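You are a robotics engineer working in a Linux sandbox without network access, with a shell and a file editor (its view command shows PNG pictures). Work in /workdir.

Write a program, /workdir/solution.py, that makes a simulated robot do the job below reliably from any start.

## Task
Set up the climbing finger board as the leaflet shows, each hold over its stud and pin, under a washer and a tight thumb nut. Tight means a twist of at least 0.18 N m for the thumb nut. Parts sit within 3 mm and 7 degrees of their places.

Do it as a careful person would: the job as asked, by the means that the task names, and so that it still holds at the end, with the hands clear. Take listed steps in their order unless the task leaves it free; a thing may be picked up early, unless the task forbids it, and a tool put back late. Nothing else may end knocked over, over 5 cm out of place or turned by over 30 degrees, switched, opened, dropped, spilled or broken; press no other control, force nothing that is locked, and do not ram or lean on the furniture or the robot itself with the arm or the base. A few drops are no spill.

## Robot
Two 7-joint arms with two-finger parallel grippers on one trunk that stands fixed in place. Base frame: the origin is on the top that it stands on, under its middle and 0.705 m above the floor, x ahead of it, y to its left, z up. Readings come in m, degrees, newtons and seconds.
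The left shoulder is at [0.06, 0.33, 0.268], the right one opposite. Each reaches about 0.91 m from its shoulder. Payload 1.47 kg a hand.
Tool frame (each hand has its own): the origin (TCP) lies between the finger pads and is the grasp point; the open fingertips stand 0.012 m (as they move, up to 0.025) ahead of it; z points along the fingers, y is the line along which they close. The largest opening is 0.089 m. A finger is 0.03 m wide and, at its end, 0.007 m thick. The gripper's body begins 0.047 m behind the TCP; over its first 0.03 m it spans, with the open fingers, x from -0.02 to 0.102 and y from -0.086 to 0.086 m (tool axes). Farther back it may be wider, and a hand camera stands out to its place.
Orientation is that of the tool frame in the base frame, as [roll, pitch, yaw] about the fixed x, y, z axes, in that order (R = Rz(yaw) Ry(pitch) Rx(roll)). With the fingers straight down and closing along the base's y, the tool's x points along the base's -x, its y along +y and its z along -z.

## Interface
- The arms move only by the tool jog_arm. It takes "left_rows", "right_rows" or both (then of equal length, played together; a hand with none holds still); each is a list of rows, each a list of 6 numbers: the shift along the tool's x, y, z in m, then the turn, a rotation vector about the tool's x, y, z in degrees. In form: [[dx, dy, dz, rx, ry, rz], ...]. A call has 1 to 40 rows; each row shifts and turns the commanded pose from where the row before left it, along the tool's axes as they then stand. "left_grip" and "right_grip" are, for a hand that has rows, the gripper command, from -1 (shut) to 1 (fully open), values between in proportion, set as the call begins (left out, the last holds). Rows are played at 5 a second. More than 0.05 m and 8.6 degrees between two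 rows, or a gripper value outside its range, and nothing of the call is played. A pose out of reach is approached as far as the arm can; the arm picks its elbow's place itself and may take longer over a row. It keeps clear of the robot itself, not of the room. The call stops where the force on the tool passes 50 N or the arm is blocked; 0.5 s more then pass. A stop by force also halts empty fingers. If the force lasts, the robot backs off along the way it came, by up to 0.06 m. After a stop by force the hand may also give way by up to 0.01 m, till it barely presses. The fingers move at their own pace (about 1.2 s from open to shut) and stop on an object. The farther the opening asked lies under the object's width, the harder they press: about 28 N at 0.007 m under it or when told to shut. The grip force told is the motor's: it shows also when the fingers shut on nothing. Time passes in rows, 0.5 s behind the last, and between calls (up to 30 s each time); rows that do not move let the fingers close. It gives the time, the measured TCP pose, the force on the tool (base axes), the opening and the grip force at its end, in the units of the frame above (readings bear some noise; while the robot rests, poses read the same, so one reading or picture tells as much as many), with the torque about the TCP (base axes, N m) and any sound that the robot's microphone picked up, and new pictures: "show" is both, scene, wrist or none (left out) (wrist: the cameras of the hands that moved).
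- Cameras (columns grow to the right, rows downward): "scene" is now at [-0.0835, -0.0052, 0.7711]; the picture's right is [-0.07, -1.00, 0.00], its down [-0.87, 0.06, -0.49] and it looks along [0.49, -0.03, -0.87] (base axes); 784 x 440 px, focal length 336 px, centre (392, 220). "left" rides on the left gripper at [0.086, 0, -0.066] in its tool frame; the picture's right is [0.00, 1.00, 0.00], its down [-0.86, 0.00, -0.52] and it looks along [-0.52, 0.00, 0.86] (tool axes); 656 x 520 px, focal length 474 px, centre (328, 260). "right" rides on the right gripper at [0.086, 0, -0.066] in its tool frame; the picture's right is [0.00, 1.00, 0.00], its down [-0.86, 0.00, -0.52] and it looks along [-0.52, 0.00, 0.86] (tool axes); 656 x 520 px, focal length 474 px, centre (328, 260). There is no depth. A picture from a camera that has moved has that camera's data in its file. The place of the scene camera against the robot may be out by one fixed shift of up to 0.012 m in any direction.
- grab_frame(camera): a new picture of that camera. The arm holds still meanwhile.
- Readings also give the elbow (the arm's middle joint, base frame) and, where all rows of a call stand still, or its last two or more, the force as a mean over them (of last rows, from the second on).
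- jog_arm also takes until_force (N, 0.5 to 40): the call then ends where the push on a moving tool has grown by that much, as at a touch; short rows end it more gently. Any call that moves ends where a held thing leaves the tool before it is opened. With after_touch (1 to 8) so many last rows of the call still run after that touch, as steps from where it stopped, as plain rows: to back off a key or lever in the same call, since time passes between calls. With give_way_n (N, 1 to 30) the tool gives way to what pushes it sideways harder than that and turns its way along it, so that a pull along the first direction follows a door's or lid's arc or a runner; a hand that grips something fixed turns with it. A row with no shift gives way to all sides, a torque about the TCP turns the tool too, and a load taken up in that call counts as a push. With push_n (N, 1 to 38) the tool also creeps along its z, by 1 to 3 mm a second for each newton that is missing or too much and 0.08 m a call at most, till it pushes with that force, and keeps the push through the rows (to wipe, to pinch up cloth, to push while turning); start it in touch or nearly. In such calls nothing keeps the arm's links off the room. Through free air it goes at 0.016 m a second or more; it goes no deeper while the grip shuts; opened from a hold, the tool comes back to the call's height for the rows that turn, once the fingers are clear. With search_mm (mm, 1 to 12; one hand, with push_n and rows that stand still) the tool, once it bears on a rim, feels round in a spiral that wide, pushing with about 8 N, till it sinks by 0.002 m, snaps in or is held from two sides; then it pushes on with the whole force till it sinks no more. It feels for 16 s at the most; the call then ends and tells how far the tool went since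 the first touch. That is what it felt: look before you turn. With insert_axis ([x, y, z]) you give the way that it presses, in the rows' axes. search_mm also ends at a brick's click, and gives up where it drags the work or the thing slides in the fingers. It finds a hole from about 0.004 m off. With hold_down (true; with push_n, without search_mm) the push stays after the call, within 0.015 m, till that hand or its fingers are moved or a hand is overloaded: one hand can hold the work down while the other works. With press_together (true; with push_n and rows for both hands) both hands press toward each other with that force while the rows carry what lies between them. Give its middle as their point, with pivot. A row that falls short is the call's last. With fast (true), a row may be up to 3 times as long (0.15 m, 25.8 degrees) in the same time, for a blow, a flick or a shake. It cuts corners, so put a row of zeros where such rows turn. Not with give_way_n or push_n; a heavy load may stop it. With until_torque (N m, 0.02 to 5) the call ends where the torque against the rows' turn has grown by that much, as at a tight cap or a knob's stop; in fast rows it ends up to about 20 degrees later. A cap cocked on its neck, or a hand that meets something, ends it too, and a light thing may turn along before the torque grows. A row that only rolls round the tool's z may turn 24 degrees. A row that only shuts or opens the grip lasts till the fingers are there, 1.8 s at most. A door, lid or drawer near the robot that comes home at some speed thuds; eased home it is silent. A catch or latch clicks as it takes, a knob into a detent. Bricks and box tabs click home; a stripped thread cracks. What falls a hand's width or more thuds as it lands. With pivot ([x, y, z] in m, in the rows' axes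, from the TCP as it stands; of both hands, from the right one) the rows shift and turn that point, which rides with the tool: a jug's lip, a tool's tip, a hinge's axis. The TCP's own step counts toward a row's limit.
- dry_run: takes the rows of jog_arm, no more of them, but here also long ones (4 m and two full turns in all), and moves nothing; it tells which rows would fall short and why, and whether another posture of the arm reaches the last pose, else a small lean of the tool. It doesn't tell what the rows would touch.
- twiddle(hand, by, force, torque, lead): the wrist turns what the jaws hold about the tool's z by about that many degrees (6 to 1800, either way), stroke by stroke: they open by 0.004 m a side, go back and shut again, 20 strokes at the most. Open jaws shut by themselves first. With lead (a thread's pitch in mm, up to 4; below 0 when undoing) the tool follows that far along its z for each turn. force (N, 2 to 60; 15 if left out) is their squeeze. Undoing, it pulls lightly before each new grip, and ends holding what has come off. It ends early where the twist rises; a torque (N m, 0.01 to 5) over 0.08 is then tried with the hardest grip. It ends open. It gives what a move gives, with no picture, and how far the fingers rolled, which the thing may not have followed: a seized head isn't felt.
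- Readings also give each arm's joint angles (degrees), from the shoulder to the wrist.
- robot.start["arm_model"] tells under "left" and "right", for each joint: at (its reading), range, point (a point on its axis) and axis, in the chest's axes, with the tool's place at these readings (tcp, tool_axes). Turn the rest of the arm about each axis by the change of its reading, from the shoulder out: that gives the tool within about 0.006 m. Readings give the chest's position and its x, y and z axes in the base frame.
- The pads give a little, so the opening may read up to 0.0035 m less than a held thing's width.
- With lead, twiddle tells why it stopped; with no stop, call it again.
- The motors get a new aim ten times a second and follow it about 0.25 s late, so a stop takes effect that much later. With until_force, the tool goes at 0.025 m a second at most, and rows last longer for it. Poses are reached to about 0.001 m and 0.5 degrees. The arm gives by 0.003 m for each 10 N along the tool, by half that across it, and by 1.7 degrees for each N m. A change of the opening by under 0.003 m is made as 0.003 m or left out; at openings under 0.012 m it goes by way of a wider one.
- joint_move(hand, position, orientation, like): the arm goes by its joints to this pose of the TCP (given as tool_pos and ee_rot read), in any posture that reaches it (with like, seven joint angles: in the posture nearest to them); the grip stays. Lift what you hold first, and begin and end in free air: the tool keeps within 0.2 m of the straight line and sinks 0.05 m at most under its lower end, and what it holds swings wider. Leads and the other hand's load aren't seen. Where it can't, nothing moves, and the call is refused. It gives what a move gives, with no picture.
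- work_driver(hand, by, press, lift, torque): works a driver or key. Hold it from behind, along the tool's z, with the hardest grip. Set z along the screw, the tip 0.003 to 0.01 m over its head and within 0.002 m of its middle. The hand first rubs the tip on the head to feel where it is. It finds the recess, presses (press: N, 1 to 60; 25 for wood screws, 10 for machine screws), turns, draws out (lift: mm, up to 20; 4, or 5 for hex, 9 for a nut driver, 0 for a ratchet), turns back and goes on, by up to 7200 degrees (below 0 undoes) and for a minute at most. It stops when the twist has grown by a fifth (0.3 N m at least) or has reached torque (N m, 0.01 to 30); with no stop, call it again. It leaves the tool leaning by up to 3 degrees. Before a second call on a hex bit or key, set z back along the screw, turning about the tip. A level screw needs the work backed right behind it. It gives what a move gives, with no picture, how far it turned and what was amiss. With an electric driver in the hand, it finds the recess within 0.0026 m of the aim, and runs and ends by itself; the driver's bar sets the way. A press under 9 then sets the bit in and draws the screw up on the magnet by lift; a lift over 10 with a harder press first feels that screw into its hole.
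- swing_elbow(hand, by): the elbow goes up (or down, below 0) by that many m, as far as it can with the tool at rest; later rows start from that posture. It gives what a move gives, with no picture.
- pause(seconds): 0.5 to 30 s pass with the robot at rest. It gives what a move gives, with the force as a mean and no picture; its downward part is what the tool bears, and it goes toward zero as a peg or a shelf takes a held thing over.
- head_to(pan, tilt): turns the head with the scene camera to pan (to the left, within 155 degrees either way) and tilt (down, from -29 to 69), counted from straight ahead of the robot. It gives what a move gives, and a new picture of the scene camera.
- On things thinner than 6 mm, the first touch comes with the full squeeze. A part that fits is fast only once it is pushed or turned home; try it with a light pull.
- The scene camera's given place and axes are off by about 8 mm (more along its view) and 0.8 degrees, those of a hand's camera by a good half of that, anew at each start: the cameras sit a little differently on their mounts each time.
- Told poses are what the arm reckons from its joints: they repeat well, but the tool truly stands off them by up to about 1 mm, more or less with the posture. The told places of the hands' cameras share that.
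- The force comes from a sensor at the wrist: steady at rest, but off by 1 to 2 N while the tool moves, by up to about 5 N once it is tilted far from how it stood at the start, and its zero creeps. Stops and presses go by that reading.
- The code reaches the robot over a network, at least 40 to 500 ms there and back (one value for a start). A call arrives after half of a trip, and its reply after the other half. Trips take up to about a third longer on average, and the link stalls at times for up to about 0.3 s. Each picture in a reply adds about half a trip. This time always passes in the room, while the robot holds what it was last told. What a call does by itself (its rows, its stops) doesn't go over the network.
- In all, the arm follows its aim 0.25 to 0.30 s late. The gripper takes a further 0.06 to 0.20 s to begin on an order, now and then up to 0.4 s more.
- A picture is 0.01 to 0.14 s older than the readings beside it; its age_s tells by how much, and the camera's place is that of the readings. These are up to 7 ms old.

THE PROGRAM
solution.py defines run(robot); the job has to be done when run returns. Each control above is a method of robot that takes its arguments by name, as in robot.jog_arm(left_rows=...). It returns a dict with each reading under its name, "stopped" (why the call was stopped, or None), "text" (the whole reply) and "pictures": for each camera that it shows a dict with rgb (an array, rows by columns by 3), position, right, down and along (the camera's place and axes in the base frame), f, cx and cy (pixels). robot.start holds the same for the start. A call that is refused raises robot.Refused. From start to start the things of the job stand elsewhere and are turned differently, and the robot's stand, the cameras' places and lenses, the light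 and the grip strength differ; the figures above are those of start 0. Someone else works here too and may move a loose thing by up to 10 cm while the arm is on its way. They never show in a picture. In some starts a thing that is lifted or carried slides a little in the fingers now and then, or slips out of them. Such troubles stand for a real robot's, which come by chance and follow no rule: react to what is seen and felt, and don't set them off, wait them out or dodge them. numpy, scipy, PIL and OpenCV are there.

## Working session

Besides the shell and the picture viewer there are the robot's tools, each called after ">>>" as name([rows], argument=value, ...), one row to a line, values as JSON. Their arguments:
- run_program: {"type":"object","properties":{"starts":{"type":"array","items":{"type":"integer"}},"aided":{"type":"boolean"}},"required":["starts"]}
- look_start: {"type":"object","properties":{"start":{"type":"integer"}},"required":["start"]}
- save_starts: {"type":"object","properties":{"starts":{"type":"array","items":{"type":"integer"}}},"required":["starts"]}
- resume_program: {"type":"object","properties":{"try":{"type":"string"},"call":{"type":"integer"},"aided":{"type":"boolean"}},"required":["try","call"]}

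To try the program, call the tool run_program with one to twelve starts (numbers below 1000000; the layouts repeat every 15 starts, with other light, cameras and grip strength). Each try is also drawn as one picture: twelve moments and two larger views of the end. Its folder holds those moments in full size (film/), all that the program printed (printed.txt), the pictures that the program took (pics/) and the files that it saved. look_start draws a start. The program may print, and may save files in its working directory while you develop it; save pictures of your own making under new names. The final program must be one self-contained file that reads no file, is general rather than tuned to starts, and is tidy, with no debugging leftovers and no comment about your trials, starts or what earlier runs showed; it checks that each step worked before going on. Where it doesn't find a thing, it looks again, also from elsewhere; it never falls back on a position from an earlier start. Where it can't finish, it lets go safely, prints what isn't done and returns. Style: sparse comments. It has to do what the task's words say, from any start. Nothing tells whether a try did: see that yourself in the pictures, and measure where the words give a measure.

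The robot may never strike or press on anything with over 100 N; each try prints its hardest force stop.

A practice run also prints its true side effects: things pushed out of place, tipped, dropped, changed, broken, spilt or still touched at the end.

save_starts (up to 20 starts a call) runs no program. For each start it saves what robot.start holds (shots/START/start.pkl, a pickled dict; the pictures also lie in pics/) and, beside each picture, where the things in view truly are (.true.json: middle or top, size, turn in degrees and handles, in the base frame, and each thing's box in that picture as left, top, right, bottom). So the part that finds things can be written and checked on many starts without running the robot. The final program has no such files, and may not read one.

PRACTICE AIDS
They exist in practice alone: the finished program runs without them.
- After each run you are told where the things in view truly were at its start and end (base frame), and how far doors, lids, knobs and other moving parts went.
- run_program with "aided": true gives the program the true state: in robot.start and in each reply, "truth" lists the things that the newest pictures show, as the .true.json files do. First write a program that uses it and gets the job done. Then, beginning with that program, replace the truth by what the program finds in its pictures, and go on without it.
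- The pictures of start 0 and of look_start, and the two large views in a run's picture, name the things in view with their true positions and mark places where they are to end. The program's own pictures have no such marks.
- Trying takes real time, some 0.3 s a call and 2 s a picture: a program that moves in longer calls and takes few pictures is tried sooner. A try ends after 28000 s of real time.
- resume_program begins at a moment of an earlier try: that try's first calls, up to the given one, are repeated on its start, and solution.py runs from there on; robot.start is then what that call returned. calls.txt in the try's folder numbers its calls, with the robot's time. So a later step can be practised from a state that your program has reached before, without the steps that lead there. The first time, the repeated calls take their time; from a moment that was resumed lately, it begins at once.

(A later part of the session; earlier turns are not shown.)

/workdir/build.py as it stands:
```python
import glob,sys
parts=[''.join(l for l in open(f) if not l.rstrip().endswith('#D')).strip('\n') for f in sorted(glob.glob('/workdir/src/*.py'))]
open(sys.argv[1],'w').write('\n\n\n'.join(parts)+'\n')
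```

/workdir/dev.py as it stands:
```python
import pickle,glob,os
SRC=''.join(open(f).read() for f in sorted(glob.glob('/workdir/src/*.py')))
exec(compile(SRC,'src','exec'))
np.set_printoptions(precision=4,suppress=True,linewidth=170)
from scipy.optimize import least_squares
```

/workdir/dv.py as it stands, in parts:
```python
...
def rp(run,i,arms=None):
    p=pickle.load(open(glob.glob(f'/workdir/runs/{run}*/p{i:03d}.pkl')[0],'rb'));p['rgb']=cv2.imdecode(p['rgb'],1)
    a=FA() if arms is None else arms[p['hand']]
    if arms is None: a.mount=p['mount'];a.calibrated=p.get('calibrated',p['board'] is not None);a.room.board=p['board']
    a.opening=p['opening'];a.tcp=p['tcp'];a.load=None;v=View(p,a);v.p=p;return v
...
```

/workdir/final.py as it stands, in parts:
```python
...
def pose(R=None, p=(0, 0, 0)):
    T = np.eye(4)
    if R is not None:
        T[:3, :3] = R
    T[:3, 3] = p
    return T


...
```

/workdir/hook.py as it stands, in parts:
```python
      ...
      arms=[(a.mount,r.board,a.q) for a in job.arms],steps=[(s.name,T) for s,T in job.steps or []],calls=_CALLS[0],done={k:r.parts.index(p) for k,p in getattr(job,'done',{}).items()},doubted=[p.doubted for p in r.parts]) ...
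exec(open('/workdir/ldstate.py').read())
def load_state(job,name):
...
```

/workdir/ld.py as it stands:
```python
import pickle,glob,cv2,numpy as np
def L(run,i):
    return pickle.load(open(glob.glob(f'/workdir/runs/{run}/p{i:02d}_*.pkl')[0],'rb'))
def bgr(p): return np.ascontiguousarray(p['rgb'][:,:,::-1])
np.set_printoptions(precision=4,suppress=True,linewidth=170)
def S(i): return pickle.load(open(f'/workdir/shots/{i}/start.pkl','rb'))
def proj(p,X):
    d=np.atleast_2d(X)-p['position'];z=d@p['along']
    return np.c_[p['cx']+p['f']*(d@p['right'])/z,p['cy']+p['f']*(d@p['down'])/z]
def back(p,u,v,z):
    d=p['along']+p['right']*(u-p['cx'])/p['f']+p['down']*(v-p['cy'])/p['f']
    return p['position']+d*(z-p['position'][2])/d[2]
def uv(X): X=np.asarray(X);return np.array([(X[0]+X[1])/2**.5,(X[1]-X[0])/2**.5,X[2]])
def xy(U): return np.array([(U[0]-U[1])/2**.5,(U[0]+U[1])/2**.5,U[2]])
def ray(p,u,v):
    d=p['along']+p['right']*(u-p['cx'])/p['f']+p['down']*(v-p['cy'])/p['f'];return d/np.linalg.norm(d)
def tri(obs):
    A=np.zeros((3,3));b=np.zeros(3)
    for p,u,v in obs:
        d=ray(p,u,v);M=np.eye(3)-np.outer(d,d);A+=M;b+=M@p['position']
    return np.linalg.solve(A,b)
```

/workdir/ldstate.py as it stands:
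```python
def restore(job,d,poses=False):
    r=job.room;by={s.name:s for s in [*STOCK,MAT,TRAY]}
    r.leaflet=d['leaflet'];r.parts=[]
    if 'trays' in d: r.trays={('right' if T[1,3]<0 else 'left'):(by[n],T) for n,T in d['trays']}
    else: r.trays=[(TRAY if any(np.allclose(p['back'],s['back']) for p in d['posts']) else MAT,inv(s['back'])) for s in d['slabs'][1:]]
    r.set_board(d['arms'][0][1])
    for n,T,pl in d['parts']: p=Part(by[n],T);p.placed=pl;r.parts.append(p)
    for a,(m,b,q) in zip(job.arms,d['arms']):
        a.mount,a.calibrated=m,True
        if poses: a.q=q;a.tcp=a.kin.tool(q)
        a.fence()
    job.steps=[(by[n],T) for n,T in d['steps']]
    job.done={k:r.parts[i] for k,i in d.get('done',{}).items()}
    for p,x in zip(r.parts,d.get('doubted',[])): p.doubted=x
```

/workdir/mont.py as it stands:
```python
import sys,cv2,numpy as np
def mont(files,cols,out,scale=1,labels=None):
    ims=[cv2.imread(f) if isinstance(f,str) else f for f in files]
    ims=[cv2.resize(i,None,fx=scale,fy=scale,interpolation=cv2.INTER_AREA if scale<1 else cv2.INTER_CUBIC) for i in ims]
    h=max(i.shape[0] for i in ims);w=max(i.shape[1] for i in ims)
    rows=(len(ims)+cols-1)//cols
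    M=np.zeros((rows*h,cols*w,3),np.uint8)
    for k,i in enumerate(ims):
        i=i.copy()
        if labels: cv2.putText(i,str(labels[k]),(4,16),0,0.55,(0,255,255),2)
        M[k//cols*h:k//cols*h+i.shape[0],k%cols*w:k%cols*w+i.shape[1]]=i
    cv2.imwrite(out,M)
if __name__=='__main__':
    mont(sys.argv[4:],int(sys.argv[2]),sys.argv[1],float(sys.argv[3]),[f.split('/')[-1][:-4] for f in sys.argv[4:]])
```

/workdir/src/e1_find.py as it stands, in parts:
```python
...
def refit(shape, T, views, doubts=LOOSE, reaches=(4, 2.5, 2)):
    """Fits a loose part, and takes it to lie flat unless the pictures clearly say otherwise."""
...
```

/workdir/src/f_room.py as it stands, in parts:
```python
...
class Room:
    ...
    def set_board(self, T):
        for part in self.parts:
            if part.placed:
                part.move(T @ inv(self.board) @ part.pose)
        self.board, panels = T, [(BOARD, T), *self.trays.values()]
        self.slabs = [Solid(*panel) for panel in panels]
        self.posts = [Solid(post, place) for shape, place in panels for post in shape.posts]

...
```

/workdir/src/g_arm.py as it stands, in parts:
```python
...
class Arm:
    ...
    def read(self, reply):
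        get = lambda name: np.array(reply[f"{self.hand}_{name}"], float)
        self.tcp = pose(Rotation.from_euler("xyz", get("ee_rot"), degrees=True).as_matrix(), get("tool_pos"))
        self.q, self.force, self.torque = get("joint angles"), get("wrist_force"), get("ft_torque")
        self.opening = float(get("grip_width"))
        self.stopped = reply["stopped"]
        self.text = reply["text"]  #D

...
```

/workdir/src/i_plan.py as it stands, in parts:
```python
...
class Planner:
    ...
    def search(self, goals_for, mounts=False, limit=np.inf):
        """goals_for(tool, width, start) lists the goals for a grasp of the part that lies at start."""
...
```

```bash
cd /workdir && cat > w1.py <<'EOF'
exec(open('dv.py').read())
import re,os
zs=[]
for d in sorted(glob.glob('runs/02[67]_*')):
    run=os.path.basename(d)
    L_=[l for l in open(d+'/log.txt') if ' track washer' in l]
    out=[]
    for a,b in zip(L_,L_[1:]):
        n,m=(int(re.search(r' p(\d+) ',x).group(1))-1 for x in (a,b))
        if m!=n+1: continue
        p=np.array(re.search(r'p\[(.*?)\]',b).group(1).split(),float)*MM
        if p[2]<.0125: continue
        V=[rp(run,n),rp(run,m)];T=pose(p=(p[0]+.0008,p[1]-.0008,.0159))
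        for k in (1,2): f=refit(WASHER,T,V[:k],(3,3,.6,6,6,8),(12,8,5,3,2));T=f.pose
        out.append('%.1f/%.1f(%.2f)'%(p[2]*1e3,T[2,3]*1e3,f.score));zs.append(T[2,3]*1e3)
    print(run,*out)
print(np.mean(zs),np.std(zs))
EOF
python w1.py
```

```text
026_start39
026_start46 16.1/16.1(0.71) 15.5/15.7(0.71) 15.8/15.8(0.70) 14.9/15.2(0.80)
026_start77 15.5/15.9(0.65) 15.4/15.8(0.75) 15.8/16.1(0.80) 16.2/15.4(0.73)
026_start79 16.2/15.9(0.72) 15.7/16.0(0.80) 16.0/16.1(0.82) 17.1/16.4(0.66)
026_start80 16.5/16.4(0.79) 16.3/16.6(0.76) 15.8/15.7(0.78) 15.4/15.5(0.78)
026_start95 16.1/16.4(0.71) 15.9/16.2(0.71) 15.5/15.9(0.71) 14.6/15.7(0.79)
027_start42 14.6/15.6(0.74) 14.5/15.4(0.66) 14.7/15.6(0.77) 14.6/15.1(0.72)
027_start43 15.9/15.8(0.77) 16.0/15.9(0.75) 15.4/15.4(0.76) 16.1/15.7(0.82)
027_start44 16.3/16.9(0.68) 15.9/16.9(0.67) 16.0/16.7(0.80) 17.6/15.7(0.75)
027_start48 18.3/16.5(0.77) 16.1/15.8(0.72) 15.7/15.3(0.81) 15.6/15.3(0.82)
027_start51 15.3/15.7(0.69) 15.4/16.2(0.75) 15.5/16.1(0.86) 17.3/15.6(0.77) 15.1/15.3(0.85)
027_start53 16.7/16.5(0.79) 16.3/16.1(0.77) 16.6/16.3(0.83) 16.2/15.5(0.72)
027_start54 16.7/16.3(0.80) 16.0/16.0(0.77) 16.2/15.7(0.79) 16.2/15.6(0.83)
027_start55 17.0/16.2(0.69) 16.3/16.0(0.82) 16.5/15.8(0.79) 16.1/15.6(0.86)
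027_start56 15.2/16.0(0.77) 14.4/15.5(0.76) 15.2/16.0(0.76) 15.1/15.9(0.77)
027_start60 17.0/16.6(0.80) 16.5/16.7(0.73) 15.8/15.9(0.74) 16.0/15.9(0.78)
027_start61 16.1/16.2(0.82) 15.1/15.9(0.78) 15.6/15.7(0.78) 18.4/15.2(0.77) 17.6/15.5(0.82) 17.4/15.7(0.76) 17.3/15.7(0.45) 15.9/16.0(0.31) 16.3/16.0(0.48) 16.4/15.9(0.42)
027_start67
15.904018067989941 0.40475267731242753
```

```bash
cd /workdir && sed -n 30,60p t.py; (python t.py 0 1 2 3 4 5 6 7 > o1.txt 2>&1 &  python t.py 8 9 10 11 12 13 14 > o2.txt 2>&1; wait); cat o1.txt o2.txt | cut -c1-600
```

```text
                arm.q=q;arm.tcp=arm.kin.tool(q)
            arm.load=None
            if shape is NUT and plan.mounts:
                r=job.arms[0];r.other.park();part.move(shifted(job.room.board@target,UP*NUT_START))
                c=min(r.best_posture(r.raised(part.pose@p.tool(0,0,6.5)),[part.pose@p.tool(0,0,6.5)@pose(turn(2,x)) for x in (0,60,120,180,210)])[1] for p in pinches(NUT)[:12]);out[-1]+=f' screw{c:.1f}'
            if plan.mounts: part.move(job.room.board@target);part.placed=True;break
            T=plan.goal
            if angle_between(T[:3,2],UP)<50: T=pose(swing(T[:3,2],UP)@T[:3,:3],apply(T,sh.middle))@pose(p=-sh.middle);T[2,3]=apply(plan.goal,sh.points)[:,2].min()-.0005
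            part.move(T)
    return out
if __name__=='__main__':
  for s in map(int,sys.argv[1:]):
    job=bench(RUNS[s]);t0=time.time()
    for p in job.room.parts: flatten(job,p,p.pose);p.studied=True
    print(s,' | '.join(play(job,job.steps)),round(time.time()-t0),flush=True)
Traceback (most recent call last):
  File "/workdir/t.py", line 42, in <module>
    job=bench(RUNS[s]);t0=time.time()
  File "/workdir/dv.py", line 64, in bench
    job=Job(FR());restore(job,state(run,name),True);return job
                  ~~~~~~~^^^^^^^^^^^^^^^^^^^^^^^^^^
  File "<string>", line 6, in restore
  File "src", line 907, in set_board
AttributeError: 'list' object has no attribute 'values'
Traceback (most recent call last):
  File "/workdir/t.py", line 42, in <module>
    job=bench(RUNS[s]);t0=time.time()
  File "/workdir/dv.py", line 64, in bench
    job=Job(FR());restore(job,state(run,name),True);return job
                  ~~~~~~~^^^^^^^^^^^^^^^^^^^^^^^^^^
  File "<string>", line 6, in restore
  File "src", line 907, in set_board
AttributeError: 'list' object has no attribute 'values'
```

```bash
cd /workdir && python - <<'EOF'
s=open('ldstate.py').read()
s=s.replace("    r.set_board(d['arms'][0][1])","    if isinstance(r.trays,list): r.trays={('right' if T[1,3]<0 else 'left'):(k,T) for k,T in r.trays}\n    r.set_board(d['arms'][0][1])")
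open('ldstate.py','w').write(s)
EOF
(python t.py 0 1 2 3 4 5 6 7 > o1.txt 2>&1 &  python t.py 8 9 10 11 12 13 14 > o2.txt 2>&1; wait); cat o1.txt o2.txt | sed -E 's/ screw[0-9.]+//g' | cut -c1-520
```

```text
0 darR 2.3 | palR 4.7 7s | redR 1.4 | bluR 7.0 s20/20 3s | yelR 4.8 s10/10 6s | greR 1.8 | wL 2.0 | wL 2.2 | wL 3.2 s10/10 | wL 3.6 s20/20 | nL 2.0 s6/20 | nL 0.7 | nL 0.9 | nL 8.6 s35/65 5s | pL 0.7 | pL 0.5 | pL 6.5 s51/40 3s 42
1 darR 1.4 | palR 5.9 8s | redR 1.4 | bluR 4.3 | yelR 3.9 s10/10 9s | greR 0.9 | wL 2.0 | wL 2.2 | wL 3.3 s10/10 2s | wL 4.7 s15/15 5s | nL 0.6 | nL 0.7 | nL 1.0 | nL 0.9 | pL 0.7 | pL 1.5 s10/10 | pL 3.0 s60/30 39
2 darR 1.5 | palR 3.1 s10/10 3s | redR 1.5 | bluR 4.3 | yelR 4.2 s20/20 7s | greR 0.5 | wL 1.9 | wL 2.2 | wL 3.1 s10/10 | wL 3.9 s20/20 | nL 0.5 | nL 1.2 | nL 4.2 s19/30 2s | ASIDE[25. -6.  1.] nL 9.3 s31/65 19s | nR 0.9 | pL 0.7 | pL 0.5 | pL 0.4 47
3 darR 1.4 | palR 5.8 11s | redR 1.3 | bluR 2.2 | yelR 4.0 s10/10 7s | greR 1.5 s13/0 | wL 2.0 | wL 2.2 | wL 3.2 s10/10 | wL 4.7 s30/30 3s | nL 0.9 | nL 0.7 | nL 1.0 | nL 2.9 s14/0 | pL 0.6 | pL 0.7 | pL 1.3 s20/20 37
4 darR 1.4 | palR 1.9 | redR 1.4 | bluR 4.2 w5 | yelR 3.9 s10/10 10s | greR 1.1 | wL 2.0 | wL 2.2 | wL 3.1 s10/10 | wL 3.9 s20/20 | nL 0.6 | nL 1.3 | nL 4.8 s27/40 3s | ASIDE[25. -7.  2.] nL 11.0 s27/20 12s | nR 3.4 s23/67 | pL 0.7 | pL 0.5 | pL 0.4 43
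5 darR 1.4 | palR 2.2 s10/10 | redR 1.1 | bluR 4.3 s20/20 | yelR 4.0 s20/20 10s | greR 1.5 | wL 2.0 | wL 2.2 | wL 3.1 s10/10 | wL 3.8 s20/20 | nL 1.4 | nL 0.7 | nL 3.4 s16/30 | nL 8.7 s45/45 16s | pL 0.7 | pL 0.5 | pL 0.4 40
6 darR 2.3 | palR 6.7 18s | redR 0.9 | bluR 1.2 | yelR 3.7 s20/20 4s | greR 1.0 s12/0 | wL 2.2 | wL 2.2 | wL 3.1 s10/10 | wL 6.0 s50/50 4s | nL 0.6 | nL 0.6 | nL 1.0 | nL 5.8 s17/67 | pL 0.7 | pL 0.7 | pL 1.6 s10/10 39
7 darR 3.8 s30/30 | palR 2.0 | redR 1.1 | bluR 2.3 | yelR 3.8 s10/10 9s | greR 0.8 | wL 1.9 | wL 2.2 | wL 3.1 s10/10 | wL 3.6 s20/20 | nL 0.6 | nL 2.2 s15/0 | nL 2.9 s2/50 | nL 8.0 s26/67 3s | pL 0.7 | pL 0.5 | pL 3.9 s39/50 2s 27
8 darR 1.4 | palR 3.3 s10/10 3s | redR 1.5 | bluR 3.3 | yelR 4.1 s20/20 10s | greR 0.6 | wL 2.0 | wL 2.1 | wL 3.1 s10/10 | wL 3.8 s20/20 | nL 0.6 | nL 0.9 | nL 0.8 | nL 3.6 s15/30 | pL 0.8 | pL 2.3 s15/50 | pL 3.5 s39/50 30
9 darR 3.0 | palR 6.9 12s | redR 1.5 | bluR 2.3 | yelR 4.2 s20/20 11s | greR 1.3 | wL 2.0 | wL 2.2 | wL 3.0 s10/10 | wL 3.6 s20/20 | nL 0.7 | nL 0.8 | nL 1.0 | nL 3.9 s17/67 | pL 0.7 | pL 2.1 s12/40 | pL 1.0 39
10 darR 1.9 | palR 4.3 s30/30 3s | redR 1.6 | bluR 4.9 s9/0 3s !!NOWAY0 | yelR 5.4 9s w4 rt3 | greR 0.9 | wL 2.2 | wL 2.7 s10/10 | wL 3.4 s20/20 | wL 3.8 s30/30 | nL 0.6 | nL 0.7 | nL 0.8 | nL 1.0 | pL 0.7 | pL 0.5 | pL 0.9 s10/10 35
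11 darR 2.1 | palR 2.7 | redR 1.3 | bluR 2.5 w4 | yelR 4.1 s20/20 8s | greR 1.2 | wL 2.2 | wL 2.2 | wL 3.0 s10/10 | wL 3.6 s20/20 | nL 0.8 | nL 0.7 | nL 0.9 | nL 4.8 s30/30 5s | pL 0.8 | pL 0.5 | pL 0.3 31
12 darR 2.8 2s | palR 3.6 4s | redR 1.4 | bluR 2.3 s15/0 | yelR 3.8 s10/10 11s | greR 1.0 | wL 1.9 | wL 2.1 | wL 2.9 s10/10 | wL 3.7 s20/20 | nL 0.7 | nL 0.8 | nL 0.9 | nL 3.8 s16/30 | pL 0.7 | pL 0.5 | pL 0.9 s10/10 34
13 darR 1.4 | palR 7.2 s10/10 13s | redR 1.4 | bluR 1.7 | greR 1.4 | wL 2.0 | wL 2.2 | wL 3.2 s10/10 | wL 3.9 s20/20 | nL 2.4 s5/10 | nL 0.7 | nL 1.2 | nL 1.3 | pL 0.8 | pL 4.3 s39/50 31
14 darR 3.3 s10/10 | palR 6.5 19s w5 | redR 1.5 | bluR 2.4 | yelR 4.2 s20/20 9s | greR 0.7 | wL 1.9 | wL 2.2 | wL 3.1 s10/10 | wL 4.3 s30/30 2s | nL 0.6 | nL 0.9 | nL 2.3 s6/10 | nL 1.0 | pL 0.8 | pL 1.6 s20/20 | pL 2.5 s20/20 46
```

```bash
cd /workdir && rm -rf src_bak8 && cp -r src src_bak8 && python build.py final.py && python -m py_compile final.py && wc -l final.py && awk 'length>120{print FILENAME": "FNR}' final.py; grep -n -E "note\(|save_state|#D|show\(|pickle|open\(" final.py; python -m pyflakes final.py 2>&1 | head; diff <(cat src_bak7/*.py) <(cat src/*.py) | grep -c '^[<>]'; cat solution.py
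```

```text
2380 final.py
python3.13: No module named pyflakes
144
exec(open('/workdir/dev.py').read());exec(open('/workdir/hook.py').read())
_run=run
def run(robot):
    _run(robot)
```

```bash
cd /workdir && grep -n -A62 "def survey_side" src/h_survey.py | head -80; grep -n -A28 "def straddle" src/j_job.py
```

```text
146:    def survey_side(self, arm):
147-        """Looks over the bench at the end of the board that is nearer to this arm."""
148-        board = self.room.board
149-        side = np.sign((arm.kin.shoulder - arm.other.kin.shoulder) @ board[:3, 0])
150-        yaw, views = heading(board[:, 0]), []
151-        for x, y, bearing in ((0.17, -0.1, -90), (0.17, 0.1, -45), (0.36, 0.1, 90), (0.36, -0.13, 180),
152-                              (0.24, -0.15, 135), (0.32, -0.02, 0)):
153-            target = apply(board, (side * x, y, 0))
154-            stations = [(yaw + 90 - side * (90 - bearing) + more, 15) for more in (0, 40, -40)]
155-            view = arm.observe(target, 0.38, stations) or arm.observe(target, 0.38, around(30))
156-            views += filter(None, [view])
157-        if len(views) < 2:
158-            raise Trouble(f"the {arm.hand} camera cannot look over the bench")
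159-        sightings = self.sightings(views)
160-        self.find_tray(arm, views, sightings)
161-        self.admit(sightings)
162-
163-    def find_tray(self, arm, views, sightings):
164-        """Takes the mat or tray that best fits the pictures and the parts that they show."""
165-        room = self.room
166-
167-        def merit(score, *tray):
168-            room.set_tray(arm.hand, *tray)
169-            return score + 0.08 * sum(room.bears(Part(f.shape, room.settled(f.shape, f.pose))) for f in sightings)
170-
171-        options = []
172-        for found in find_panels(MAT, views, room.board):
173-            if found.score > 0.4:
174-                trays = [fit(TRAY, found.pose @ flat_pose(0, 0, 0, turned), views, (3, 3, 0.1, 0.02, 0.02, 1),
175-                             reaches=(3, 2)) for turned in (0, 180)]
176-                options += [(found.score + 0.2, MAT, found.pose)]
177-                options += [(found.score + tray.holes, TRAY, tray.pose) for tray in trays]
178-        note('trays', sorted(((round(merit(*o), 2), round(o[0], 2), o[1].name, (o[2][:2, 3] * 1e3).round().tolist()) for o in options), reverse=True)[:4])  #D
179-        if options:
180-            room.set_tray(arm.hand, *max(options, key=lambda option: merit(*option))[1:])
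181-
182-    def follow_board(self, views, reaches=(16, 10, 6, 4, 2.5, 2), start=None):
183-        """Updates the place of the board, which lies loose and creeps as it is worked on."""
184-        start = self.room.board if start is None else start
185-        start = flat_pose(*start[:2, 3], 0, heading(start[:, 0]))
186-        found = fit(Assembly(self.room), start, views, (4, 4, 0.7, 0.05, 0.05, 1.5), reaches=reaches)
187-        note('board', show(found.pose), 'sc %.2f seen %.2f' % (found.score, found.seen))  #D
188-        self.board_doubted = found.score < 0.45
189-        if not self.board_doubted:
190-            self.room.set_board(found.pose)
191-
192-    def survey_board(self):
193-        """Pictures of the whole board, whose place is updated from them."""
194-        middle = apply(self.room.board, UP * BOARD_TOP)
195-        arm = self.nearest_arm(middle)
196-        self.take_turn(arm)
197-        views = self.views_of(arm, middle, 0.34)
198-        if not views:
199-            raise Trouble("the finger board cannot be looked over")
200-        for start in [self.room.board] + [T for T in map(find_board, views) if T is not None]:
201-            self.follow_board(views, (30, 20, 12, 8, 5, 3, 2), start)
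202-            if not self.board_doubted:
203-                return views
204-        raise Lost("the finger board is no longer where it was")
205-
206-    def sightings(self, views):
207-        """Checks the known parts against new pictures, and returns the fits of the others that these show.
208-
270:    def straddle(self, nut, target):
271-        """Sets open fingers beside two flats of a nut, with the arm free to turn it; returns that arm.
272-
273-        The elbow wanders while the wrist turns, so the arm that stands farther from the leaflet comes first.
274-        """
275-        def way(arm, pinch):
276-            T = nut.pose @ pinch.tool(0, 0, pinch.depths[0])
277-            then = [T @ pose(turn(2, roll)) for roll in (0, 60, 120, 180, 210)]
278-            return arm.best_posture(arm.raised(T), then)[1], then
279-
280-        for arm in sorted(self.arms, key=lambda arm: -self.room.leaflet_gap(arm.kin.shoulder)):
281-            arm.other.park()
282-            arm.rise()
283-            cost, then = min((way(arm, pinch) for pinch in pinches(NUT)[:12]), key=lambda option: option[0])
284-            if cost < np.inf:
285-                arm.go(arm.raised(then[0]), then)
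286-                height = nut.pose[2, 3] - (self.room.board @ target)[2, 3]
287-                self.follow_board([arm.look()])
288-                off = (self.room.board @ target)[:3, 3] + UP * min(height, NUT_START) - nut.pose[:3, 3]
289-                nut.move(shifted(nut.pose, off))
290-                arm.must_jog(shifted(then[0], off), step=0.005, opening=0.044, until_force=6)
291-                note('straddle', arm.hand, arm.q, show(arm.tcp), off * 1e3)  #D
292-                return arm
293-        raise Trouble("no arm can turn the thumb nut")
294-
295-    def twist(self, arm, by):
296-        """Turns the nut between the fingers; returns how far, and whether it stopped at the full torque."""
297-        rolled = arm.call("twiddle", hand=arm.hand, by=by, lead=PITCH, torque=TIGHT)["fingers rolled"] or 0
298-        return rolled, "torque asked for" in (arm.stopped or "")
```

```bash
cd /workdir && cp final.py solution.py && cp final.py final_v1.py && head -12 solution.py && tail -22 solution.py
```

```text
"""Sets up the climbing finger board as its leaflet shows."""
from dataclasses import dataclass, field
from functools import lru_cache

import cv2
import numpy as np
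from scipy import ndimage
from scipy.spatial import ConvexHull, cKDTree
from scipy.spatial.transform import Rotation

MM = 0.001
UP = np.array([0.0, 0.0, 1.0])
    def withdraw(self):
        self.recover()
        for arm in self.arms:
            arm.park()

    def undone(self):
        if not self.steps:
            return "the whole set-up"
        left = [shape.name for k, (shape, _) in enumerate(self.steps) if k not in self.done]
        return ", ".join(left) or "the last check"


def run(robot):
    job = Job(robot)
    try:
        job.work()
    except Exception as trouble:
        print(f"Stopped: {trouble}. Not done: {job.undone()}.")
    try:
        job.withdraw()
    except Trouble as trouble:
        print(f"The arms are not parked: {trouble}.")
```

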